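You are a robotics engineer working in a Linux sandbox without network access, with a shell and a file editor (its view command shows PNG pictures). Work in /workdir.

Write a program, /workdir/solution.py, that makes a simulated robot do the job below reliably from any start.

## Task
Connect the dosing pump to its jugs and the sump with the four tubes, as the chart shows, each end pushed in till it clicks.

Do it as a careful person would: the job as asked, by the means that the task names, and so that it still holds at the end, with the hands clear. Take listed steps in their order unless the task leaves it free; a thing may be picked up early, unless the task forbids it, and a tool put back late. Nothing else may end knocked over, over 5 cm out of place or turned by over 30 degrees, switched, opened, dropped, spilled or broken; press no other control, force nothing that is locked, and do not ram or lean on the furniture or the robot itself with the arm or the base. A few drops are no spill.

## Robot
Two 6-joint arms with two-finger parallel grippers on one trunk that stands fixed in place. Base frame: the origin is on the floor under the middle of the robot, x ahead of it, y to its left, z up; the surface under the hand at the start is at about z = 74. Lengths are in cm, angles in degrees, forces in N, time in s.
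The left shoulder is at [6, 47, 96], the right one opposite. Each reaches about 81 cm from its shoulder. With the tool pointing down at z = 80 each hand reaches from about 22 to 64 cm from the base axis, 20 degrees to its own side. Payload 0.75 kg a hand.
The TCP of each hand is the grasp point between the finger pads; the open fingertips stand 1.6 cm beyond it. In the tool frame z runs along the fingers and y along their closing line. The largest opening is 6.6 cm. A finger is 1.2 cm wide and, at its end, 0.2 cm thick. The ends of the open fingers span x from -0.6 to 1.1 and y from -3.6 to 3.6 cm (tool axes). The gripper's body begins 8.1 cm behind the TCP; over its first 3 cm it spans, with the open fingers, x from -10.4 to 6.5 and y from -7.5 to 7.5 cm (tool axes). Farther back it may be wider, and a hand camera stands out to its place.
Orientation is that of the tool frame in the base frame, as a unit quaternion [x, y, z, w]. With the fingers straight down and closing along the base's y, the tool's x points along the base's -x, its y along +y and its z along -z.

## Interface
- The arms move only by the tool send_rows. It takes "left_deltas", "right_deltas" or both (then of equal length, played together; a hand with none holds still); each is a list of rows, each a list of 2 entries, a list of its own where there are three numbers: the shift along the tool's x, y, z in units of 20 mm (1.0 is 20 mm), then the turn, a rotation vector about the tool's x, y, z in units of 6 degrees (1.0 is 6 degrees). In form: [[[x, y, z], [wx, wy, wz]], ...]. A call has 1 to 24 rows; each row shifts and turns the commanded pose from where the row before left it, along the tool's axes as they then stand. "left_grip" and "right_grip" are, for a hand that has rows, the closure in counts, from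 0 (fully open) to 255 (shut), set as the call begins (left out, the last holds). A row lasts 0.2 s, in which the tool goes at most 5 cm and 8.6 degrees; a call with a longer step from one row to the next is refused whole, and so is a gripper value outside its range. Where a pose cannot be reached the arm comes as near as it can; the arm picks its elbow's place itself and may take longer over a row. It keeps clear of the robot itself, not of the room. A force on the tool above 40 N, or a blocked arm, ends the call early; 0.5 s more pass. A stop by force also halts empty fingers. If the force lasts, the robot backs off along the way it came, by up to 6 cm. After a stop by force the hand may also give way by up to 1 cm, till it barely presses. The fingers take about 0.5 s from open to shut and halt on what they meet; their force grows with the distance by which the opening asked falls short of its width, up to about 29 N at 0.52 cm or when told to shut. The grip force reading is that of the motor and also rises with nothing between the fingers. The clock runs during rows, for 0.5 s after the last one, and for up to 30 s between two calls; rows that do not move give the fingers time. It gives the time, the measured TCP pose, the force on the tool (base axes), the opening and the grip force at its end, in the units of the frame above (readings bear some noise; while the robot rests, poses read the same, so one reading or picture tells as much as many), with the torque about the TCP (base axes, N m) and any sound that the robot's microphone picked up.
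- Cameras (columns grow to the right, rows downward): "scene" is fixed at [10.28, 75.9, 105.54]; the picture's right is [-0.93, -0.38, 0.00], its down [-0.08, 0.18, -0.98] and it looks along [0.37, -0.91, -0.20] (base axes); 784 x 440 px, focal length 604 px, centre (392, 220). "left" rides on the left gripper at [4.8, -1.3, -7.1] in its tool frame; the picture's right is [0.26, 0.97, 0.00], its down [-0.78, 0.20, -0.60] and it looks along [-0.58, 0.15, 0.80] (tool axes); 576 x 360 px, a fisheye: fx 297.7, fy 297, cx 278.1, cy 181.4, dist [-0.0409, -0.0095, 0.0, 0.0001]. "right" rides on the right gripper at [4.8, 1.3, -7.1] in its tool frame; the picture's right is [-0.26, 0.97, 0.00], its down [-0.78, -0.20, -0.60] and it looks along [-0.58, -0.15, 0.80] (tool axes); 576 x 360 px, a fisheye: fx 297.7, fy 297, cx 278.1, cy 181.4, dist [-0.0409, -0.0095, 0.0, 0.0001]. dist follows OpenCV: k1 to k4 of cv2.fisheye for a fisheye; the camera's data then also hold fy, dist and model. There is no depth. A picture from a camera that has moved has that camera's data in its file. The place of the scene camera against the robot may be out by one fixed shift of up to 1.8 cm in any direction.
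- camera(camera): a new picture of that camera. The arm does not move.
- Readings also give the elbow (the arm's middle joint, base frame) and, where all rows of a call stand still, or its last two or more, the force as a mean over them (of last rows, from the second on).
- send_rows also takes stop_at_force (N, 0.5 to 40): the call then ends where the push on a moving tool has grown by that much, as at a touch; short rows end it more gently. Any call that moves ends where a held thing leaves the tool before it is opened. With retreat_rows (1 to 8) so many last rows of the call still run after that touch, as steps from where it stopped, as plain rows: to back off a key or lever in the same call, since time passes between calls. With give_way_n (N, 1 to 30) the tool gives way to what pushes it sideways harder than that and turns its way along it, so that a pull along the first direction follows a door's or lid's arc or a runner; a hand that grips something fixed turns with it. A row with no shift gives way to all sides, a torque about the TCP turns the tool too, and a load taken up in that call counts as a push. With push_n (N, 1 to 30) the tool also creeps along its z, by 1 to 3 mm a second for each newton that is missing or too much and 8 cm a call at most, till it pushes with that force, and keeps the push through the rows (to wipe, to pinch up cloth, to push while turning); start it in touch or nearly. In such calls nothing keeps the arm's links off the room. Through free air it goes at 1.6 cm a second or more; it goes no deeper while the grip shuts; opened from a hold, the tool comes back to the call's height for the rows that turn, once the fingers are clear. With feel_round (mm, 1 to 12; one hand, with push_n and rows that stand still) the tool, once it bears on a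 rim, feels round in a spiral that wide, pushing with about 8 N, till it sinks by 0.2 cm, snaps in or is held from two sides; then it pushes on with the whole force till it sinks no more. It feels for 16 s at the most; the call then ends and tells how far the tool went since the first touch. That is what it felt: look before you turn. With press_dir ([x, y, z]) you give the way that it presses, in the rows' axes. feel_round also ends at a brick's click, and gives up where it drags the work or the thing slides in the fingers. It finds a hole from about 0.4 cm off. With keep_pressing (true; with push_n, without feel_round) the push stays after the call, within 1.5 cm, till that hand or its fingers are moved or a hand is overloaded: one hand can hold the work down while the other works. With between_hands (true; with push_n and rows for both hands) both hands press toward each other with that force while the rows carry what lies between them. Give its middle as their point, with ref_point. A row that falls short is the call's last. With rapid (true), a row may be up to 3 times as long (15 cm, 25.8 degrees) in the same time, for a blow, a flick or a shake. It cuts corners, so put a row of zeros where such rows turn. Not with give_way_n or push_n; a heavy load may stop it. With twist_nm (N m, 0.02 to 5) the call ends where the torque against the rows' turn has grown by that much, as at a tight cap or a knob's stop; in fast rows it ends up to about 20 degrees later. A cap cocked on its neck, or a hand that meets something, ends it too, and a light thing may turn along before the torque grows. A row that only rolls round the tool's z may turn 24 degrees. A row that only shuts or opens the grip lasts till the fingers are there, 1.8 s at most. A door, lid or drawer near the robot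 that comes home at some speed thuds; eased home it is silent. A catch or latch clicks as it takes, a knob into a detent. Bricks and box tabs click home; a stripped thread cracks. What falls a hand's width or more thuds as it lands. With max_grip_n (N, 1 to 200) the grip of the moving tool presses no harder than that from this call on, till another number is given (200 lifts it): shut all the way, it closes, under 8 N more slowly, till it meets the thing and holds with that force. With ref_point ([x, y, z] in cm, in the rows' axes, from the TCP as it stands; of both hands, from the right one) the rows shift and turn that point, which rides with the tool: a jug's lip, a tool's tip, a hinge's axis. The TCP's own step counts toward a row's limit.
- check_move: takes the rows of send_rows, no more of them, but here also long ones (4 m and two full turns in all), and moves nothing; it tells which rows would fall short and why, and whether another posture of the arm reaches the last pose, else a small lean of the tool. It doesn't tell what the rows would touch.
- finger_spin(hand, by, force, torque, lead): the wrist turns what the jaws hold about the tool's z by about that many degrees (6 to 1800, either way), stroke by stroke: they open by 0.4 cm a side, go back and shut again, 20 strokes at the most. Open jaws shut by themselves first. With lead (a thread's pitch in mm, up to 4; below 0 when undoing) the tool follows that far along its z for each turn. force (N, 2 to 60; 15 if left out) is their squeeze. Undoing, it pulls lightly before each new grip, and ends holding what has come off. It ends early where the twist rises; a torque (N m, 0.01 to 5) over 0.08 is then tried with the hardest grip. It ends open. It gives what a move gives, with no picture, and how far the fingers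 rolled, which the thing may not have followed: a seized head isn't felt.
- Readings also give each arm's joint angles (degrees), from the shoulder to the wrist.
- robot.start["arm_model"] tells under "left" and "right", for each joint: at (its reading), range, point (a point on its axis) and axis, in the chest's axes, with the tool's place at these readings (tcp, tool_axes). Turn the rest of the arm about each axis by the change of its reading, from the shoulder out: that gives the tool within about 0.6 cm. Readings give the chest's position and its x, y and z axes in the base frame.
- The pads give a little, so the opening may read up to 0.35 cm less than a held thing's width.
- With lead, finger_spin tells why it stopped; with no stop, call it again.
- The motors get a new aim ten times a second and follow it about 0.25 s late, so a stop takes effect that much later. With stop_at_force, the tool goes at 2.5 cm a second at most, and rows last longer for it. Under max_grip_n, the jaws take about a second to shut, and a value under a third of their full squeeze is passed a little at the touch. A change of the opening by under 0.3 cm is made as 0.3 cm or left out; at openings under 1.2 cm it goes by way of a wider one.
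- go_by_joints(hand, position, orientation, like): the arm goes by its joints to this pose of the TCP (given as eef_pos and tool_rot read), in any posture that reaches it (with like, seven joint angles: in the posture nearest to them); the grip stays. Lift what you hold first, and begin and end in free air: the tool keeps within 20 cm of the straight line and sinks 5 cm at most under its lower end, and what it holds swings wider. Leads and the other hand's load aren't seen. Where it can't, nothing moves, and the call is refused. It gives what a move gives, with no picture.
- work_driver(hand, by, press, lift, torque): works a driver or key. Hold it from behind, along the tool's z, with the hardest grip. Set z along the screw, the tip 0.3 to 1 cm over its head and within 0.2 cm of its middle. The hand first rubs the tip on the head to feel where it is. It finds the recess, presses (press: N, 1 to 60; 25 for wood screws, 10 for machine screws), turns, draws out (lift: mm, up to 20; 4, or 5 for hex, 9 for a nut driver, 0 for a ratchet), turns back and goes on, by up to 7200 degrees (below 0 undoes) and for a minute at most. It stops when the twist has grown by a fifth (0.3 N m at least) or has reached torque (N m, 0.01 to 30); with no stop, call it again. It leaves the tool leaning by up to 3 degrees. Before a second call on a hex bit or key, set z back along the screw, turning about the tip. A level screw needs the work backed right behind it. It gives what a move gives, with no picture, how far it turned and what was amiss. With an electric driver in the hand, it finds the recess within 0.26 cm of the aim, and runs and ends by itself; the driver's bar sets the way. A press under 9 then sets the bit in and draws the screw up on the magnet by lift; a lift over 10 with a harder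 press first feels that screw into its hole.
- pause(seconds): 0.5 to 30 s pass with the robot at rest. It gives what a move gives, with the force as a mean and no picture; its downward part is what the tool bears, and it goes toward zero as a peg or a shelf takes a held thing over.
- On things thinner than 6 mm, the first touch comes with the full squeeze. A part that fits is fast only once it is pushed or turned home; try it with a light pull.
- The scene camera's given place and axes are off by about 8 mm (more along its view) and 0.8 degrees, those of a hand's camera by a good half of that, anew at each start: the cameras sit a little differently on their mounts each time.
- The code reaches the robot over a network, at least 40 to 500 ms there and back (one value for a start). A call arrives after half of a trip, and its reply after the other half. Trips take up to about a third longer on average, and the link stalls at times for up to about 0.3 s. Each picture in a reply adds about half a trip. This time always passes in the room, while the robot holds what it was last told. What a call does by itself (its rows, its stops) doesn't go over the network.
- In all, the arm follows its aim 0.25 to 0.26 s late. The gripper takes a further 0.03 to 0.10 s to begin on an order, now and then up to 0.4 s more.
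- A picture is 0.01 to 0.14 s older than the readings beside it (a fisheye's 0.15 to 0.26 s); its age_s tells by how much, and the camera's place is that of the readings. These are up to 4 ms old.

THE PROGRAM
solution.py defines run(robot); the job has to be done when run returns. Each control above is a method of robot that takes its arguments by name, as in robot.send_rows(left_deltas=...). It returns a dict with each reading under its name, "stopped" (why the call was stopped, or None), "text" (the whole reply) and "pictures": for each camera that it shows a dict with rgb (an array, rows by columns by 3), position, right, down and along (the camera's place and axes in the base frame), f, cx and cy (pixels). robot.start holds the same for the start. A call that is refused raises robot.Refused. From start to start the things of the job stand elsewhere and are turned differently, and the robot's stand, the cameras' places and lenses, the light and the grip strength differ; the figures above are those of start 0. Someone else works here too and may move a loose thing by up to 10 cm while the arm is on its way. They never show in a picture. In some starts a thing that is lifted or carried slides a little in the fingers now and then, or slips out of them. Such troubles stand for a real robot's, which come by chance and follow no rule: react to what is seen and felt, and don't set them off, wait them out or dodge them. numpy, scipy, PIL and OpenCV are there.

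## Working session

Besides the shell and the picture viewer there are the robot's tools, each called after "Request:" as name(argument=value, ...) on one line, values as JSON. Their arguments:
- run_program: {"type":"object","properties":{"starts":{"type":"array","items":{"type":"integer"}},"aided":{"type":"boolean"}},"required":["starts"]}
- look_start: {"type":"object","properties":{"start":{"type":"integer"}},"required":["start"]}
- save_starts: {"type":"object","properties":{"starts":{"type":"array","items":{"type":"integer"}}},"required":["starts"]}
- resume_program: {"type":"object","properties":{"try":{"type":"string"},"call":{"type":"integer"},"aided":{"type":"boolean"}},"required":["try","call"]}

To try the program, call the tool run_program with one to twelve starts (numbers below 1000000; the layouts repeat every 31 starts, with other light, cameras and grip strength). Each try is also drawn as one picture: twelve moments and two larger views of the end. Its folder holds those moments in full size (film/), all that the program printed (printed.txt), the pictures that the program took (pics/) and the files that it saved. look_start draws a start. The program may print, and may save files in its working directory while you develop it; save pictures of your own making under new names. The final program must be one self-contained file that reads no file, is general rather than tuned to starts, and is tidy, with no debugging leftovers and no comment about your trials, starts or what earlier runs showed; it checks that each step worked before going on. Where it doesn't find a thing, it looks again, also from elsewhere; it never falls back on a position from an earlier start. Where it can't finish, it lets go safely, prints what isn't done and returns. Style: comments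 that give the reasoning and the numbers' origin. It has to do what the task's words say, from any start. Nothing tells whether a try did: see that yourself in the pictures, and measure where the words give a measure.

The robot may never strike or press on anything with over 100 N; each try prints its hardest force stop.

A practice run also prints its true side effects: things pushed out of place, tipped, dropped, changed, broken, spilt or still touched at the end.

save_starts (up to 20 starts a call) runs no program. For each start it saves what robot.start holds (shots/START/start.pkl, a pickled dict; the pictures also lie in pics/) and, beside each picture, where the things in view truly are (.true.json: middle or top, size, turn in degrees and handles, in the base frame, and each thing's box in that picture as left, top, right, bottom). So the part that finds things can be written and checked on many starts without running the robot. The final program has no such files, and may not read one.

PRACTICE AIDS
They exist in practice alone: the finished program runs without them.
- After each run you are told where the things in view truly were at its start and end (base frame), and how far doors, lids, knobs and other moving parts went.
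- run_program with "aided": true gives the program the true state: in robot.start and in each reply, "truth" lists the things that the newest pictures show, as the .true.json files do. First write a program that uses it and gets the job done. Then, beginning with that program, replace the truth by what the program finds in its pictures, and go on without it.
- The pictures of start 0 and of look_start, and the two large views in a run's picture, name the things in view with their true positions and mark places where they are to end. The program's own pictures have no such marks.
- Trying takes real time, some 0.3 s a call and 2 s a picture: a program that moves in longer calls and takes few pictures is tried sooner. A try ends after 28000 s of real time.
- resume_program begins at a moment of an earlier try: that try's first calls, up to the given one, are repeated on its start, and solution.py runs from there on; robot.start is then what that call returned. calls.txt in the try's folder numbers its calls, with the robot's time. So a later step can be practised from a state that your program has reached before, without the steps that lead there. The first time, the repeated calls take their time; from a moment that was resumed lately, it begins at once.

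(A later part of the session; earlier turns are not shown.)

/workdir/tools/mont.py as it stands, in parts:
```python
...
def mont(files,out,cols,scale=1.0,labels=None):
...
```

```bash
mkdir -p /workdir/src; cd /workdir; cat > src/p1_arm.py <<'EOF'
import cv2
import numpy as np
from scipy.spatial.transform import Rotation

# ---------------------------------------------------------------------------------------
# Geometry and kinematics (cm and radians)
# ---------------------------------------------------------------------------------------

UP = np.array([0.0, 0.0, 1.0])
ORIGIN = np.zeros(3)
TABLE = 74.0
SIDE = {"left": 1, "right": -1}
SHOULDER = {"left": np.array([6.0, 47.0, 96.0]), "right": np.array([6.0, -47.0, 96.0])}

# Link sizes and joint ranges as robot.start["arm_model"] gives them. The third of the
# seven joint readings is a locked joint and is left out.
UPPER_ARM = np.array([5.955, 0.0, 30.0])
FOREARM = 30.0
HAND = 19.975
JOINT_MIN = np.radians([-175, -104, 2, -175, -105, -175])
JOINT_MAX = np.radians([175, 70, 178, 175, 126, 175])
FINGERS_DOWN = np.diag([-1.0, 1.0, -1.0])


def unit(v):
    return v / np.linalg.norm(v, axis=-1, keepdims=True)


def ramp(x, low, high):
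    """0 below low, 1 above high, linear between."""
    return np.clip((x - low) / (high - low), 0, 1)


def wrap(angle):
    return (angle + np.pi) % (2 * np.pi) - np.pi


def rot_x(a):
    c, s = np.cos(a), np.sin(a)
    return np.array([[1, 0, 0], [0, c, -s], [0, s, c]])


def rot_y(a):
    c, s = np.cos(a), np.sin(a)
    return np.array([[c, 0, s], [0, 1, 0], [-s, 0, c]])


def rot_z(a):
    c, s = np.cos(a), np.sin(a)
    return np.array([[c, -s, 0], [s, c, 0], [0, 0, 1]])


def turn(vector):
    """The rotation matrix of a rotation vector."""
    return cv2.Rodrigues(np.asarray(vector, float))[0]


def turn_vector(matrix):
    return Rotation.from_matrix(matrix).as_rotvec()


def heading(degrees):
    """The level direction that many degrees to the left of straight ahead."""
    return rot_z(np.radians(degrees))[:, 0]


def bearing(v):
    return np.degrees(np.arctan2(v[1], v[0]))


def forward(hand, q):
    """TCP position and tool axes at the joint angles q."""
    upper = rot_z(q[0]) @ rot_y(q[1])
    fore = upper @ rot_y(q[2])
    tool = fore @ rot_z(q[3]) @ rot_y(q[4]) @ rot_z(q[5])
    return SHOULDER[hand] + upper @ UPPER_ARM + fore[:, 2] * FOREARM + tool[:, 2] * HAND, tool


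def inverse(hand, position, axes):
    """Joint angles for a pose, or None. The elbow is up and the wrist always bent the same
    way, so that no move has to pass through the straight, singular wrist."""
    wrist = position - HAND * axes[:, 2] - SHOULDER[hand]
    upper = np.linalg.norm(UPPER_ARM)
    crank = np.arctan2(UPPER_ARM[0], UPPER_ARM[2])
    cosine = (wrist @ wrist - upper ** 2 - FOREARM ** 2) / (2 * upper * FOREARM)
    if abs(cosine) > 1:
        return None
    bend = np.arccos(cosine)
    waist = np.arctan2(wrist[1], wrist[0])
    shoulder = (np.arctan2(np.hypot(wrist[0], wrist[1]), wrist[2]) - crank
                - np.arctan2(FOREARM * np.sin(bend), upper + FOREARM * cosine))
    elbow = bend + crank
    m = (rot_z(waist) @ rot_y(shoulder + elbow)).T @ axes
    return np.array([waist, shoulder, elbow, np.arctan2(m[1, 2], m[0, 2]),
                     np.arccos(np.clip(m[2, 2], -1, 1)), np.arctan2(m[2, 1], -m[2, 0])])


def jacobian(hand, q, point=ORIGIN):
    """How a point of the tool shifts (cm) and the tool turns for each radian of each joint."""
    upper = rot_z(q[0]) @ rot_y(q[1])
    fore = upper @ rot_y(q[2])
    position, tool = forward(hand, q)
    elbow = SHOULDER[hand] + upper @ UPPER_ARM
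    wrist = position - HAND * tool[:, 2]
    axes = np.array([UP, upper[:, 1], upper[:, 1], fore[:, 2], (fore @ rot_z(q[3]))[:, 1], tool[:, 2]])
    pivots = np.array([SHOULDER[hand], SHOULDER[hand], elbow, wrist, wrist, wrist])
    return np.vstack([np.cross(axes, position + tool @ point - pivots).T, axes.T])


def joint_margin(q):
    """Degrees left to the nearest joint stop, the stretched elbow or the straight wrist."""
    if q is None:
        return -180.0
    room = [*(q - JOINT_MIN), *(JOINT_MAX - q), q[2] - np.radians(22), q[4] - np.radians(8)]
    return np.degrees(min(room))


# ---------------------------------------------------------------------------------------
# One arm
# ---------------------------------------------------------------------------------------

# Friction lets each joint rest anywhere in a band round its aim. These are the bands' widths,
# where they lie under the arm's own weight, and the joints' stiffness (N m per radian), as
# the joint and force readings show them.
BAND = np.radians([0.55, 1.15, 0.9, 0.35, 0.25, 0.8])
BAND_MIDDLE = np.radians([0.0, -0.5, -0.3, 0.0, -0.3, 0.0])
STIFFNESS = np.array([90.0, 215.0, 180.0, 50.0, 100.0, 10.0])


class Trouble(Exception):
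    """A step did not work; the message says which."""


class Arm:
    """Moves one arm in true coordinates, allowing for its calibration and its friction."""

    def __init__(self, robot, hand):
        self.robot, self.hand, self.side = robot, hand, SIDE[hand]
        # Joint offsets (6), the camera's shift (3) and turn (3) on its mount, the stand's shift (3).
        self.errors = np.zeros(15)
        self.band_middle = BAND_MIDDLE.copy()
        self.heard = ""
        self.read(robot.start)
        self.take_measured_as_command()

    def read(self, reply):
        """Joint readings come in steps of 0.1 degrees, the TCP in steps of 0.1 mm: fuse them."""
        hand = self.hand
        self.read_position = np.array(reply[hand + "_eef_pos"])
        self.read_axes = Rotation.from_quat(reply[hand + "_tool_rot"]).as_matrix()
        q = np.radians(reply[hand + "_joint angles"])[[0, 1, 3, 4, 5, 6]]
        q *= [-self.side, 1, 1, -self.side, 1, -self.side]
        position, axes = forward(hand, q)
        miss = np.r_[self.read_position - position, turn_vector(self.read_axes @ axes.T)]
        weight = np.repeat([1 / 0.005, 1 / 0.0007], 3)
        system = np.vstack([jacobian(hand, q) * weight[:, None], np.eye(6) / 0.0005])
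        self.q = q + np.linalg.lstsq(system, np.r_[miss * weight, np.zeros(6)], rcond=None)[0]
        self.opening = reply[hand + "_grip_width"]
        self.force = np.array(reply[hand + "_wrist_force"])

    def take_measured_as_command(self):
        self.command = self.q.copy()
        self.command_position, self.command_axes = self.read_position, self.read_axes

    def pose(self, point=ORIGIN, q=None):
        """Where a point of the tool truly is, and the tool's true axes."""
        position, axes = forward(self.hand, (self.q if q is None else q) + self.errors[:6])
        return position + self.errors[12:] + axes @ point, axes

    def joints_for(self, position, axes, point=ORIGIN):
        """The joint readings at which that point of the tool truly has this pose, or None."""
        q = inverse(self.hand, position - axes @ point - self.errors[12:], axes)
        return None if q is None else q - self.errors[:6]

    def send(self, poses, grip=None, free=True, **options):
        """Plays commanded poses as rows. In free air, the joints that moved show one edge of
        their friction band, which keeps the estimate of the band up to date."""
        before = self.q
        self.heard = ""
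        if grip is not None:
            options[self.hand + "_grip"] = int(np.clip(255 * (1 - grip / 6.6), 0, 255))
        for first in range(0, len(poses), 24):
            rows = []
            for position, axes in poses[first:first + 24]:
                # The robot takes shifts in steps of 0.1 mm, so the rest is carried over.
                shift = np.round(self.command_axes.T @ (position - self.command_position), 2)
                spin = np.degrees(turn_vector(self.command_axes.T @ axes))
                rows.append([(shift / 2).tolist(), (spin / 6).tolist()])
                self.command_position = self.command_position + self.command_axes @ shift
                self.command_axes = axes
            reply = self.robot.send_rows(**{self.hand + "_deltas": rows}, **options)
            self.read(reply)
            self.heard += " ".join(line for line in reply["text"].splitlines() if "heard" in line)
            if reply["stopped"] or "out of reach" in reply["text"]:
                self.take_measured_as_command()
                raise Trouble(f"the {self.hand} arm stopped: {reply['stopped'] or 'out of reach'}")
        self.command = inverse(self.hand, self.command_position, self.command_axes)
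        if free:
            lead, moved = self.command - self.q, self.q - before
            trust = np.select([abs(moved) > 0.02, abs(moved) > 0.002], [1.0, 0.6])
            middle = self.band_middle + trust * (lead - np.sign(moved) * BAND / 2 - self.band_middle)
            self.band_middle = np.clip(middle, lead - BAND / 2 - 0.001, lead + BAND / 2 + 0.001)

    def follow(self, commands, step=3.6, rest=1, **options):
        """Goes through a list of joint aims in rows of at most step cm and 7.5 degrees."""
        poses, last = [], self.command
        for command in commands:
            count = 1
            while True:
                part = [forward(self.hand, last + (command - last) * t) for t in np.linspace(0, 1, count + 1)]
                if all(np.linalg.norm(b[0] - a[0]) <= step and np.trace(a[1].T @ b[1]) > 1 + 2 * np.cos(0.13)
                       for a, b in zip(part, part[1:])) and abs(command - last).max() < 0.2 * count:
                    break
                count += 1
            poses += part[1:]
            last = command
        self.send(poses + poses[-1:] * rest, **options)

    def aim_for(self, q, sense):
        """The aim at which the joints, going in this sense, come to rest at q."""
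        return q + self.band_middle + np.clip(sense / 0.003, -1, 1) * BAND / 2

    def route(self, start, goal, point, lift=0.0):
        """Joint angles from start to goal that keep a point of the tool on a straight line (or
        on an arch, lift high), while the wrist turns the way its joints allow."""
        (a, _), (b, _) = self.pose(point, start), self.pose(point, goal)
        count = int(max(np.linalg.norm(b - a) / 3.0, abs(goal - start).max() / 0.12)) + 1
        path = []
        for t in np.linspace(0, 1, count + 1)[1:]:
            q = start + (goal - start) * t
            target = a + (b - a) * t + UP * lift * np.sin(np.pi * t)
            for _ in range(4):
                # Damped steps of the three large joints stay smooth near the end of the reach.
                j = jacobian(self.hand, q, point)[:3, :3]
                q[:3] += np.linalg.solve(j.T @ j + 9 * np.eye(3), j.T @ (target - self.pose(point, q)[0]))
            q[2] = max(q[2], min(start[2], goal[2], np.radians(22)))
            path.append(q)
        return path

    def travel(self, path, **options):
        previous = path[-2] if len(path) > 1 else self.q
        aims = [q + self.band_middle for q in path[:-1]] + [self.aim_for(path[-1], path[-1] - previous)]
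        self.follow(aims, **options)

    def move(self, position, axes, point=ORIGIN, lift=0.0, **options):
        goal = self.joints_for(position, axes, point)
        if joint_margin(goal) < 0:
            raise Trouble(f"the {self.hand} arm cannot reach {np.round(position)}")
        self.travel(self.route(self.q, goal, point, lift), **options)

    def nudge(self, target, point, step=0.6, **options):
        """A fine move of a point of the tool. Any change of the commanded orientation stirs the
        wrist by some tenths of a degree, so only the position is commanded, and chosen such
        that the joints, with their friction bands, end with the point on the target."""
        wrist_jacobian = jacobian(self.hand, self.q, np.array([0, 0, -HAND]))[:3, :3]
        wanted, expected, best = self.q.copy(), self.q, None
        for damping in (1, 1, 1, 0.5, 0.5, 0.5, 0.5, 0.5):
            wanted[:3] += damping * np.linalg.solve(wrist_jacobian, target - self.pose(point, expected)[0])
            sense = (wanted - self.q) / 0.0006
            aim = wanted + self.band_middle + np.where(abs(sense) > 1, np.sign(sense), 0.6 * sense) * BAND / 2
            position, axes = forward(self.hand, aim)
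            position = position + (self.command_axes - axes)[:, 2] * HAND
            aim = inverse(self.hand, position, self.command_axes) - self.band_middle
            expected = np.clip(self.q, aim - BAND / 2, aim + BAND / 2)
            miss = np.linalg.norm((target - self.pose(point, expected)[0]) * [1, 1, 0.5])
            if best is None or miss < best[0]:
                best = miss, position
        way = best[1] - self.command_position
        count = int(np.linalg.norm(way) / step) + 1
        poses = [(self.command_position + way * (i + 1) / count, self.command_axes) for i in range(count)]
        self.send(poses + poses[-1:], **options)

    def press(self, position, axes, point, force):
        """Holds a pose and pushes down with force (N). The arm is far softer one way than
        another, so each joint is wound up by its own share of the load; a plain move
        downward would push sideways nearly as hard as down."""
        q = self.joints_for(position, axes, point)
        sense = self.joints_for(position - UP, axes, point) - q
        torque = jacobian(self.hand, q, point)[:3].T @ (-UP * force) / 100
        self.follow([self.aim_for(q, sense) + torque / STIFFNESS], step=0.4, rest=3, free=False)

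    def relax(self, **options):
        """Takes the load off by aiming at where the joints are."""
        self.follow([self.q + self.band_middle], step=0.8, free=False, **options)

    def set_grip(self, opening):
        self.send([(self.command_position, self.command_axes)] * 4, grip=opening, free=False)

    def load(self, point):
        """The force (N) that the joints exert at a point of the tool beyond their friction."""
        lead = self.command - self.q - self.band_middle
        torque = (lead - np.clip(lead, -BAND / 2, BAND / 2)) * STIFFNESS
        return np.linalg.lstsq(jacobian(self.hand, self.q, point)[:3].T / 100, torque, rcond=None)[0]


def grasp_axes(along, across, lean):
    """Tool axes for holding a plug whose pin points `along`: the fingers point `across` it,
    leaning by `lean` degrees toward the pin, which lies on the camera's side."""
    c, s = np.cos(np.radians(lean)), np.sin(np.radians(lean))
    x, z = along * c - across * s, along * s + across * c
    return np.column_stack([x, np.cross(z, x), z])


EOF
cat > tools/t7.py <<'EOF'
import sys,pickle;sys.path.insert(0,'src')
from p1_arm import *
np.set_printoptions(precision=1,suppress=True)
def view(h,T,dist,az,tilt,spin):
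    s=SIDE[h]
    # fingers lean by tilt toward azimuth az; spin: 0 camera trails, 180 camera leads
    R=rot_z(np.radians(az*s))@rot_y(-np.radians(tilt))@FINGERS_DOWN@rot_z(np.radians(spin*s))
    ray=unit(np.array([-.42,.11*s,.9]));cam=np.array([4.8,-1.3*s,-7.1])
    p=np.array(T)*[1,s,1]-R@(ray*dist+cam);return p,R,p+R@cam
V=[((36,12,74),36,0,0,0),((51,22,84),27,0,0,0),((50,2,82),30,-50,20,-50),((35,-8,74),33,-90,20,-90),
((36,-6,74),29,-100,38,180),((36,14,74),26,-120,38,180),((50,-6,82),27,-90,48,180),((51,20,84),23,-100,35,180),((50,12,84),25,-90,30,0),((50,-2,82),27,-40,30,0)]
for h in SIDE:
  for v in V:
    p,R,c=view(h,*v);q=inverse(h,p,R);print(v,p,c,None if q is None else np.degrees(q),joint_margin(q))
EOF
python3 tools/t7.py
```

```text
((36, 12, 74), 36, 0, 0, 0) [25.7  9.3 99.3] [ 20.9   8.  106.4] [-62.4  13.6  85.    0.   81.4 -62.4] 44.56450441609503
((51, 22, 84), 27, 0, 0, 0) [ 44.5  20.3 101.2] [ 39.7  19.  108.3] [-34.7  22.1  68.6   0.   89.3 -34.7] 36.69847739099709
((50, 2, 82), 30, -50, 20, -50) [37.9  5.1 99.5] [ 31.7   5.5 105.5] [-53.1  20.6  76.5   1.2  63.  -53.5] 49.40032514151361
((35, -8, 74), 33, -90, 20, -90) [25.9 -2.5 96.1] [ 21.1  -1.2 103.2] [-64.9  24.1  77.7  -9.6  60.3 -61.5] 45.90270724380557
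((36, -6, 74), 29, -100, 38, 180) [38.9 -0.5 93.5] [ 40.3  -0.2 102.1] [ -45.3   32.5   74.6  -37.8   55.1 -108.1] 37.50722216276691
((36, 14, 74), 26, -120, 38, 180) [40.  17.7 90.6] [41.4 17.6 99.2] [-24.9  24.6  94.1 -40.5  70.7 -67.7] 45.38036242903757
((50, -6, 82), 27, -90, 48, 180) [51.7  2.4 98.4] [ 53.    4.5 106.7] [ -33.1   42.3   52.3  -44.5   62.7 -110. ] 27.682776854926985
((51, 20, 84), 23, -100, 35, 180) [52.9 23.6 97.9] [ 54.2  23.5 106.5] [-14.   31.3  66.9 -35.4  81.1 -88.6] 38.734973592541905
((50, 12, 84), 25, -90, 30, 0) [48.5 24.7 94.5] [47.2 32.4 98.2] [-16.2  20.5  89.4 -32.1  64.8  86.4] 49.46965700769195
((50, -2, 82), 27, -40, 30, 0) [38.   5.9 93.6] [31.2  9.9 97.4] [-54.9  17.7  95.5  12.   38.2 -22.5] 30.236905716211034
((36, 12, 74), 36, 0, 0, 0) [25.7 -9.3 99.3] [ 20.9  -8.  106.4] [62.4 13.6 85.   0.  81.4 62.4] 44.56450441609503
((51, 22, 84), 27, 0, 0, 0) [ 44.5 -20.3 101.2] [ 39.7 -19.  108.3] [34.7 22.1 68.6  0.  89.3 34.7] 36.69847739099709
((50, 2, 82), 30, -50, 20, -50) [37.9 -5.1 99.5] [ 31.7  -5.5 105.5] [53.1 20.6 76.5 -1.2 63.  53.5] 49.40032514151361
((35, -8, 74), 33, -90, 20, -90) [25.9  2.5 96.1] [ 21.1   1.2 103.2] [64.9 24.1 77.7  9.6 60.3 61.5] 45.90270724380557
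((36, -6, 74), 29, -100, 38, 180) [38.9  0.5 93.5] [ 40.3   0.2 102.1] [ 45.3  32.5  74.6  37.8  55.1 108.1] 37.50722216276691
((36, 14, 74), 26, -120, 38, 180) [ 40.  -17.7  90.6] [ 41.4 -17.6  99.2] [24.9 24.6 94.1 40.5 70.7 67.7] 45.38036242903757
((50, -6, 82), 27, -90, 48, 180) [51.7 -2.4 98.4] [ 53.   -4.5 106.7] [ 33.1  42.3  52.3  44.5  62.7 110. ] 27.682776854926985
((51, 20, 84), 23, -100, 35, 180) [ 52.9 -23.6  97.9] [ 54.2 -23.5 106.5] [14.  31.3 66.9 35.4 81.1 88.6] 38.734973592541905
((50, 12, 84), 25, -90, 30, 0) [ 48.5 -24.7  94.5] [ 47.2 -32.4  98.2] [ 16.2  20.5  89.4  32.1  64.8 -86.4] 49.46965700769195
((50, -2, 82), 27, -40, 30, 0) [38.  -5.9 93.6] [31.2 -9.9 97.4] [ 54.9  17.7  95.5 -12.   38.2  22.5] 30.236905716211034
```

```bash
cd /workdir; cat > tools/rec.py <<'EOF'
import pickle,sys,traceback
class Rec:
    def __init__(s,robot):
        s.robot=robot;s.start=robot.start;s.Refused=robot.Refused;s.log=[('start',{},dict(robot.start))]
    def __getattr__(s,name):
        def f(**k):
            r=getattr(s.robot,name)(**k);s.log.append((name,k,dict(r)));return r
        return f
    def save(s): pickle.dump(s.log,open('log.pkl','wb'))
def recorded(fn,robot):
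    r=Rec(robot)
    try: fn(r)
    finally: r.save()
EOF
cat > solution.py <<'EOF'
import sys,pickle;sys.path.insert(0,'/workdir/tools');sys.path.insert(0,'/workdir/src')
from p1_arm import *
from rec import recorded
def view(h,T,dist,az,tilt,spin):
    s=SIDE[h]
    R=rot_z(np.radians(az*s))@rot_y(-np.radians(tilt))@FINGERS_DOWN@rot_z(np.radians(spin*s))
    ray=unit(np.array([-.42,.11*s,.9]));cam=np.array([4.8,-1.3*s,-7.1])
    return np.array(T)*[1,s,1]-R@(ray*dist+cam),R
V=[((36,12,74),36,0,0,0),((35,-8,74),33,-90,20,-90),((50,2,82),30,-50,20,-50),((51,22,84),27,0,0,0),((51,20,84),23,-100,35,180),((50,-6,82),27,-90,48,180),
((36,-6,74),29,-100,38,180),((36,14,74),28,-120,38,180),((50,-2,82),28,-40,30,0),((50,12,84),25,-90,30,0)]
def main(robot):
    A={h:Arm(robot,h) for h in SIDE}
    park=lambda a:a.move(np.array([22,42*a.side,106.]),FINGERS_DOWN,grip=6.6)
    park(A['right'])
    for h,a in A.items():
        for v in V: a.move(*view(h,*v));robot.camera(camera=h)
        park(a)
def run(robot): recorded(main,robot)
EOF
```

```text
(no output)
```

Request:
run_program(starts=[32,36,37,44,46,54,57,58], aided=true)

```text
start 32: the program ran to its end; ended at 67 s after 43 calls; force stops 0; side effects: none; picture: runs/018_start32/film.png
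truly, at the start (base frame, cm): red dosing tube middle [42.1, 14.3, 74.5]; red tube plug middle [42.3, 2.1, 74.8], turned -8.0 degrees; red tube plug middle [50.5, 5.5, 74.8], turned 28.0 degrees; blue dosing tube middle [38.5, 9.7, 74.4]; blue tube plug middle [33.5, -0.9, 74.8], turned 165.0 degrees; blue tube plug middle [38.0, -2.0, 74.8], turned 123.0 degrees; red dosing tube middle [36.7, -28.2, 74.5]; red tube plug middle [33.0, -16.5, 74.8], turned 8.0 degrees; red tube plug middle [38.2, -17.0, 74.8], turned -37.0 degrees; blue dosing tube middle [42.7, -26.4, 74.8]; blue tube plug middle [45.4, -15.5, 74.7], turned 171.0 degrees; blue tube plug middle [48.2, -16.5, 74.8], turned 161.0 degrees; nano sump middle [57.8, -22.3, 79.3], turned -86.0 degrees; buffer jug middle [58.1, 17.8, 79.9], turned -92.0 degrees; twin dosing pump middle [57.0, -0.2, 78.0], turned -89.0 degrees; calcium jug middle [58.0, 28.2, 79.9], turned -91.0 degrees
truly, at the end (base frame, cm): red dosing tube middle [42.1, 14.3, 74.5]; red tube plug middle [42.3, 2.1, 74.8], turned -8.0 degrees; red tube plug middle [50.5, 5.5, 74.8], turned 28.0 degrees; blue dosing tube middle [38.5, 9.7, 74.4]; blue tube plug middle [33.5, -0.9, 74.8], turned 165.0 degrees; blue tube plug middle [38.0, -2.0, 74.8], turned 123.0 degrees; red dosing tube middle [36.7, -28.2, 74.5]; red tube plug middle [33.0, -16.5, 74.8], turned 8.0 degrees; red tube plug middle [38.2, -17.0, 74.8], turned -37.0 degrees; blue dosing tube middle [42.7, -26.4, 74.8]; blue tube plug middle [45.4, -15.5, 74.7], turned 171.0 degrees; blue tube plug middle [48.2, -16.5, 74.8], turned 161.0 degrees

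start 36: the program ran to its end; ended at 69 s after 43 calls; force stops 0; side effects: none; picture: runs/018_start36/film.png
truly, at the start (base frame, cm): red dosing tube middle [29.0, -1.5, 74.3]; red tube plug middle [25.3, -12.9, 74.8], turned 13.0 degrees; red tube plug middle [29.7, -11.9, 74.8], turned -168.0 degrees; blue dosing tube middle [22.8, 13.2, 74.4]; blue tube plug middle [22.6, 1.5, 74.8], turned -171.0 degrees; blue tube plug middle [27.1, 2.3, 74.8], turned -172.0 degrees; red dosing tube middle [26.2, -44.5, 74.4]; red tube plug middle [22.1, -33.6, 74.8], turned 11.0 degrees; red tube plug middle [26.6, -32.8, 74.8], turned -172.0 degrees; blue dosing tube middle [35.9, -34.4, 74.4]; blue tube plug middle [29.4, -24.6, 74.8], turned -160.0 degrees; blue tube plug middle [33.6, -22.9, 74.8], turned 25.0 degrees; buffer jug middle [42.2, 1.7, 79.9], turned -89.0 degrees; nano sump middle [47.1, -38.3, 79.3], turned -90.0 degrees; calcium jug middle [45.9, 13.1, 79.9], turned -95.0 degrees; twin dosing pump middle [43.5, -15.9, 78.0], turned -96.0 degrees
truly, at the end (base frame, cm): red dosing tube middle [29.0, -1.5, 74.3]; red tube plug middle [25.3, -12.9, 74.8], turned 13.0 degrees; red tube plug middle [29.7, -11.9, 74.8], turned -168.0 degrees; blue dosing tube middle [22.8, 13.2, 74.4]; blue tube plug middle [22.6, 1.5, 74.8], turned -171.0 degrees; blue tube plug middle [27.1, 2.3, 74.8], turned -172.0 degrees; red dosing tube middle [26.2, -44.5, 74.4]; red tube plug middle [22.1, -33.6, 74.8], turned 11.0 degrees; red tube plug middle [26.6, -32.8, 74.8], turned -172.0 degrees; blue dosing tube middle [35.9, -34.4, 74.4]; blue tube plug middle [29.4, -24.6, 74.8], turned -160.0 degrees; blue tube plug middle [33.6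, -22.9, 74.8], turned 25.0 degrees; nano sump middle [47.1, -38.3, 79.3], turned -90.0 degrees; twin dosing pump middle [43.5, -15.9, 78.0], turned -96.0 degrees

start 37: the program ran to its end; ended at 75 s after 43 calls; force stops 0; side effects: none; picture: runs/018_start37/film.png
truly, at the start (base frame, cm): red dosing tube middle [39.5, -5.0, 74.3]; red tube plug middle [32.6, -14.6, 74.8], turned -19.0 degrees; red tube plug middle [36.9, -16.2, 74.8], turned 159.0 degrees; blue dosing tube middle [31.2, 6.4, 74.4]; blue tube plug middle [31.5, -5.3, 74.8], turned -169.0 degrees; blue tube plug middle [36.0, -4.3, 74.8], turned 44.0 degrees; red dosing tube middle [29.3, -40.6, 74.4]; red tube plug middle [29.0, -28.9, 74.8], turned -8.0 degrees; red tube plug middle [33.5, -29.7, 74.8], turned 168.0 degrees; blue dosing tube middle [42.4, -29.7, 74.4]; blue tube plug middle [40.9, -18.1, 74.8], turned 174.0 degrees; blue tube plug middle [45.5, -18.4, 74.8], turned -1.0 degrees; nano sump middle [57.4, -38.5, 79.3], turned -79.0 degrees; calcium jug middle [54.6, 14.7, 79.9], turned -95.0 degrees; buffer jug middle [59.1, 2.0, 79.9], turned -77.0 degrees; twin dosing pump middle [55.9, -14.9, 78.0], turned -95.0 degrees
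truly, at the end (base frame, cm): red dosing tube middle [39.5, -5.0, 74.3]; red tube plug middle [32.6, -14.6, 74.8], turned -19.0 degrees; red tube plug middle [36.9, -16.2, 74.8], turned 159.0 degrees; blue dosing tube middle [31.2, 6.4, 74.4]; blue tube plug middle [31.5, -5.3, 74.8], turned -169.0 degrees; blue tube plug middle [36.0, -4.3, 74.8], turned 44.0 degrees; red dosing tube middle [29.3, -40.6, 74.4]; red tube plug middle [29.0, -28.9, 74.8], turned -8.0 degrees; red tube plug middle [33.5, -29.7, 74.8], turned 168.0 degrees; blue dosing tube middle [42.4, -29.7, 74.4]; blue tube plug middle [40.9, -18.1, 74.8], turned 174.0 degrees; blue tube plug middle [45.5, -18.4, 74.8], turned -1.0 degrees

start 44: the program ran to its end; ended at 75 s after 43 calls; force stops 0; side effects: none; picture: runs/018_start44/film.png
truly, at the start (base frame, cm): red dosing tube middle [46.0, 13.4, 74.4]; red tube plug middle [44.6, 1.8, 74.8], turned 7.0 degrees; red tube plug middle [49.2, 2.2, 74.8], turned -178.0 degrees; blue dosing tube middle [37.4, 16.6, 74.4]; blue tube plug middle [35.0, 5.1, 74.8], turned 178.0 degrees; blue tube plug middle [39.6, 5.1, 74.8], turned 2.0 degrees; red dosing tube middle [30.7, -22.0, 74.5]; red tube plug middle [30.9, -10.2, 74.8], turned -13.0 degrees; red tube plug middle [36.6, -11.8, 74.8], turned -106.0 degrees; blue dosing tube middle [36.4, -13.5, 74.4]; blue tube plug middle [34.9, -1.9, 74.8], turned 173.0 degrees; blue tube plug middle [39.5, -2.2, 74.8], turned 3.0 degrees; nano sump middle [54.6, -22.3, 79.3], turned -90.0 degrees; twin dosing pump middle [58.8, -0.7, 78.0], turned -95.0 degrees; buffer jug middle [56.7, 16.1, 79.9], turned -100.0 degrees; calcium jug middle [58.0, 28.4, 79.9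], turned -87.0 degrees
truly, at the end (base frame, cm): red dosing tube middle [46.0, 13.4, 74.4]; red tube plug middle [44.6, 1.8, 74.8], turned 7.0 degrees; red tube plug middle [49.2, 2.2, 74.8], turned -178.0 degrees; blue dosing tube middle [37.4, 16.6, 74.4]; blue tube plug middle [35.0, 5.1, 74.8], turned 178.0 degrees; blue tube plug middle [39.6, 5.1, 74.8], turned 2.0 degrees; red dosing tube middle [30.7, -22.0, 74.5]; red tube plug middle [30.9, -10.2, 74.8], turned -13.0 degrees; red tube plug middle [36.6, -11.8, 74.8], turned -106.0 degrees; blue dosing tube middle [36.4, -13.5, 74.4]; blue tube plug middle [34.9, -1.9, 74.8], turned 173.0 degrees; blue tube plug middle [39.5, -2.2, 74.8], turned 3.0 degrees

start 46: the program ran to its end; ended at 79 s after 43 calls; force stops 0; side effects: none; picture: runs/018_start46/film.png
truly, at the start (base frame, cm): red dosing tube middle [44.8, 8.3, 74.4]; red tube plug middle [37.1, 0.5, 74.8], turned 147.0 degrees; red tube plug middle [41.1, -2.0, 74.8], turned -32.0 degrees; blue dosing tube middle [40.2, 26.8, 74.4]; blue tube plug middle [33.0, 17.6, 74.8], turned 152.0 degrees; blue tube plug middle [37.1, 15.5, 74.8], turned -24.0 degrees; red dosing tube middle [31.3, -28.4, 74.4]; red tube plug middle [32.0, -16.7, 74.8], turned -13.0 degrees; red tube plug middle [36.4, -17.9, 74.8], turned 164.0 degrees; blue dosing tube middle [39.2, -22.9, 74.4]; blue tube plug middle [39.2, -11.2, 74.8], turned 167.0 degrees; blue tube plug middle [43.7, -12.1, 74.8], turned -8.0 degrees; buffer jug middle [54.3, 17.8, 79.9], turned -92.0 degrees; twin dosing pump middle [54.5, 1.0, 78.0], turned -95.0 degrees; nano sump middle [56.4, -24.1, 79.3], turned -93.0 degrees; calcium jug middle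 [63.9, 29.4, 79.9], turned -73.0 degrees
truly, at the end (base frame, cm): red dosing tube middle [44.8, 8.3, 74.4]; red tube plug middle [37.1, 0.5, 74.8], turned 147.0 degrees; red tube plug middle [41.1, -2.0, 74.8], turned -32.0 degrees; blue dosing tube middle [40.2, 26.8, 74.4]; blue tube plug middle [33.0, 17.6, 74.8], turned 152.0 degrees; blue tube plug middle [37.1, 15.5, 74.8], turned -24.0 degrees; red dosing tube middle [31.3, -28.4, 74.4]; red tube plug middle [32.0, -16.7, 74.8], turned -13.0 degrees; red tube plug middle [36.4, -17.9, 74.8], turned 164.0 degrees; blue dosing tube middle [39.2, -22.9, 74.4]; blue tube plug middle [39.2, -11.2, 74.8], turned 167.0 degrees; blue tube plug middle [43.7, -12.1, 74.8], turned -8.0 degrees

start 54: the program ran to its end; ended at 75 s after 43 calls; force stops 0; side effects: none; picture: runs/018_start54/film.png
truly, at the start (base frame, cm): red dosing tube middle [33.3, 16.5, 74.5]; red tube plug middle [35.5, 5.3, 74.8], turned -159.0 degrees; red tube plug middle [39.8, 7.1, 74.8], turned 24.0 degrees; blue dosing tube middle [32.3, 28.0, 74.3]; blue tube plug middle [27.0, 17.6, 74.8], turned 167.0 degrees; blue tube plug middle [31.4, 16.3, 74.8], turned -12.0 degrees; red dosing tube middle [28.2, -16.0, 74.4]; red tube plug middle [25.5, -4.6, 74.8], turned 4.0 degrees; red tube plug middle [30.2, -4.5, 74.8], turned -180.0 degrees; blue dosing tube middle [37.6, -13.1, 74.4]; blue tube plug middle [34.9, -1.6, 74.8], turned 180.0 degrees; blue tube plug middle [39.5, -1.5, 74.8], turned 5.0 degrees; nano sump middle [47.9, -19.3, 79.3], turned -91.0 degrees; twin dosing pump middle [49.8, 6.1, 78.0], turned -87.0 degrees; buffer jug middle [48.9, 23.9, 79.9], turned -78.0 degrees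; calcium jug middle [48.0, 35.6, 79.9], turned -85.0 degrees
truly, at the end (base frame, cm): red dosing tube middle [33.3, 16.5, 74.5]; red tube plug middle [35.5, 5.3, 74.8], turned -159.0 degrees; red tube plug middle [39.8, 7.1, 74.8], turned 24.0 degrees; blue dosing tube middle [32.3, 28.0, 74.3]; blue tube plug middle [27.0, 17.6, 74.8], turned 167.0 degrees; blue tube plug middle [31.4, 16.3, 74.8], turned -12.0 degrees; red dosing tube middle [28.2, -16.0, 74.4]; red tube plug middle [25.5, -4.6, 74.8], turned 4.0 degrees; red tube plug middle [30.2, -4.5, 74.8], turned -180.0 degrees; blue dosing tube middle [37.6, -13.1, 74.4]; blue tube plug middle [34.9, -1.6, 74.8], turned 180.0 degrees; blue tube plug middle [39.5, -1.5, 74.8], turned 5.0 degrees; calcium jug middle [48.0, 35.6, 79.9], turned -85.0 degrees; buffer jug middle [48.9, 23.9, 79.9], turned -78.0 degrees; nano sump middle [47.9, -19.3, 79.3], turned -91.0 degrees

start 57: the program ran to its end; ended at 65 s after 43 calls; force stops 0; side effects: none; picture: runs/018_start57/film.png
truly, at the start (base frame, cm): red dosing tube middle [39.3, -0.3, 74.4]; red tube plug middle [41.3, -11.8, 74.8], turned 24.0 degrees; red tube plug middle [45.6, -10.1, 74.8], turned -161.0 degrees; blue dosing tube middle [29.3, 6.4, 74.4]; blue tube plug middle [31.8, -5.0, 74.8], turned -158.0 degrees; blue tube plug middle [36.0, -3.2, 74.8], turned 26.0 degrees; red dosing tube middle [35.2, -25.0, 74.4]; red tube plug middle [29.9, -14.6, 74.8], turned 18.0 degrees; red tube plug middle [34.3, -13.4, 74.8], turned -166.0 degrees; blue dosing tube middle [45.1, -29.4, 74.4]; blue tube plug middle [42.2, -18.0, 74.8], turned -179.0 degrees; blue tube plug middle [46.8, -17.8, 74.8],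 turned 6.0 degrees; buffer jug middle [52.1, 3.2, 79.9], turned -84.0 degrees; nano sump middle [56.1, -37.4, 79.3], turned -103.0 degrees; calcium jug middle [52.4, 16.5, 79.9], turned -74.0 degrees; twin dosing pump middle [57.5, -14.0, 78.0], turned -98.0 degrees
truly, at the end (base frame, cm): red dosing tube middle [39.3, -0.3, 74.4]; red tube plug middle [41.3, -11.8, 74.8], turned 24.0 degrees; red tube plug middle [45.6, -10.1, 74.8], turned -161.0 degrees; blue dosing tube middle [29.3, 6.4, 74.4]; blue tube plug middle [31.8, -5.0, 74.8], turned -158.0 degrees; blue tube plug middle [36.0, -3.2, 74.8], turned 26.0 degrees; red dosing tube middle [35.2, -25.0, 74.4]; red tube plug middle [29.9, -14.6, 74.8], turned 18.0 degrees; red tube plug middle [34.3, -13.4, 74.8], turned -166.0 degrees; blue dosing tube middle [45.1, -29.4, 74.4]; blue tube plug middle [42.2, -18.0, 74.8], turned -179.0 degrees; blue tube plug middle [46.8, -17.8, 74.8], turned 6.0 degrees; nano sump middle [56.1, -37.4, 79.3], turned -103.0 degrees

start 58: the program ran to its end; ended at 79 s after 43 calls; force stops 0; side effects: none; picture: runs/018_start58/film.png
truly, at the start (base frame, cm): red dosing tube middle [39.8, 7.1, 74.4]; red tube plug middle [38.0, -4.4, 74.8], turned 5.0 degrees; red tube plug middle [42.6, -4.2, 74.8], turned -180.0 degrees; blue dosing tube middle [29.6, 14.0, 74.4]; blue tube plug middle [25.1, 3.2, 74.8], turned 167.0 degrees; blue tube plug middle [29.6, 2.3, 74.8], turned -9.0 degrees; red dosing tube middle [26.8, -33.4, 74.4]; red tube plug middle [26.7, -21.7, 74.8], turned -9.0 degrees; red tube plug middle [31.2, -22.6, 74.8], turned 167.0 degrees; blue dosing tube middle [38.0, -19.5, 74.4]; blue tube plug middle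 [29.6, -11.4, 74.8], turned -147.0 degrees; blue tube plug middle [33.4, -8.8, 74.8], turned 38.0 degrees; nano sump middle [52.0, -26.7, 79.3], turned -86.0 degrees; buffer jug middle [48.3, 12.0, 79.9], turned -85.0 degrees; twin dosing pump middle [51.1, -4.0, 78.0], turned -91.0 degrees; calcium jug middle [48.7, 25.2, 79.9], turned -102.0 degrees
truly, at the end (base frame, cm): red dosing tube middle [39.8, 7.1, 74.4]; red tube plug middle [38.0, -4.4, 74.8], turned 5.0 degrees; red tube plug middle [42.6, -4.2, 74.8], turned -180.0 degrees; blue dosing tube middle [29.6, 14.0, 74.4]; blue tube plug middle [25.1, 3.2, 74.8], turned 167.0 degrees; blue tube plug middle [29.6, 2.3, 74.8], turned -9.0 degrees; red dosing tube middle [26.8, -33.4, 74.4]; red tube plug middle [26.7, -21.7, 74.8], turned -9.0 degrees; red tube plug middle [31.2, -22.6, 74.8], turned 167.0 degrees; blue dosing tube middle [38.0, -19.5, 74.4]; blue tube plug middle [29.6, -11.4, 74.8], turned -147.0 degrees; blue tube plug middle [33.4, -8.8, 74.8], turned 38.0 degrees; calcium jug middle [48.7, 25.2, 79.9], turned -102.0 degrees; nano sump middle [52.0, -26.7, 79.3], turned -86.0 degrees
```

```bash
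cd /workdir; ls runs | tail -9; cat > tools/sh2.py <<'EOF'
import pickle,sys,cv2,glob
sys.path.insert(0,'/workdir/tools');from mont import mont
def pics(run):
    L=pickle.load(open(glob.glob(f'/workdir/runs/{run}*')[0]+'/log.pkl','rb'))
    return [(i,k['camera'],r['pictures'][k['camera']]) for i,(n,k,r) in enumerate(L) if n=='camera']
if __name__=='__main__':
    P=pics(sys.argv[1]);I=eval(sys.argv[2]) if len(sys.argv)>2 else range(len(P))
    if len(sys.argv)>5: x0,y0,x1,y1=eval(sys.argv[5])
    else: x0,y0,x1,y1=0,0,576,360
    I=[i for i in I if -len(P)<=i<len(P)]
    mont([cv2.resize(P[i][2]['rgb'][...,::-1],(576,360))[y0:y1,x0:x1] for i in I],'/workdir/v/a.png',int(sys.argv[3]),float(sys.argv[4]),[f"{i} c{P[i][0]} {P[i][1]}" for i in I])
    print(len(P))
EOF
python3 tools/sh2.py 018_start46 "range(20)" 4 0.7
```

```text
017_start0
018_start32
018_start36
018_start37
018_start44
018_start46
018_start54
018_start57
018_start58
20
```

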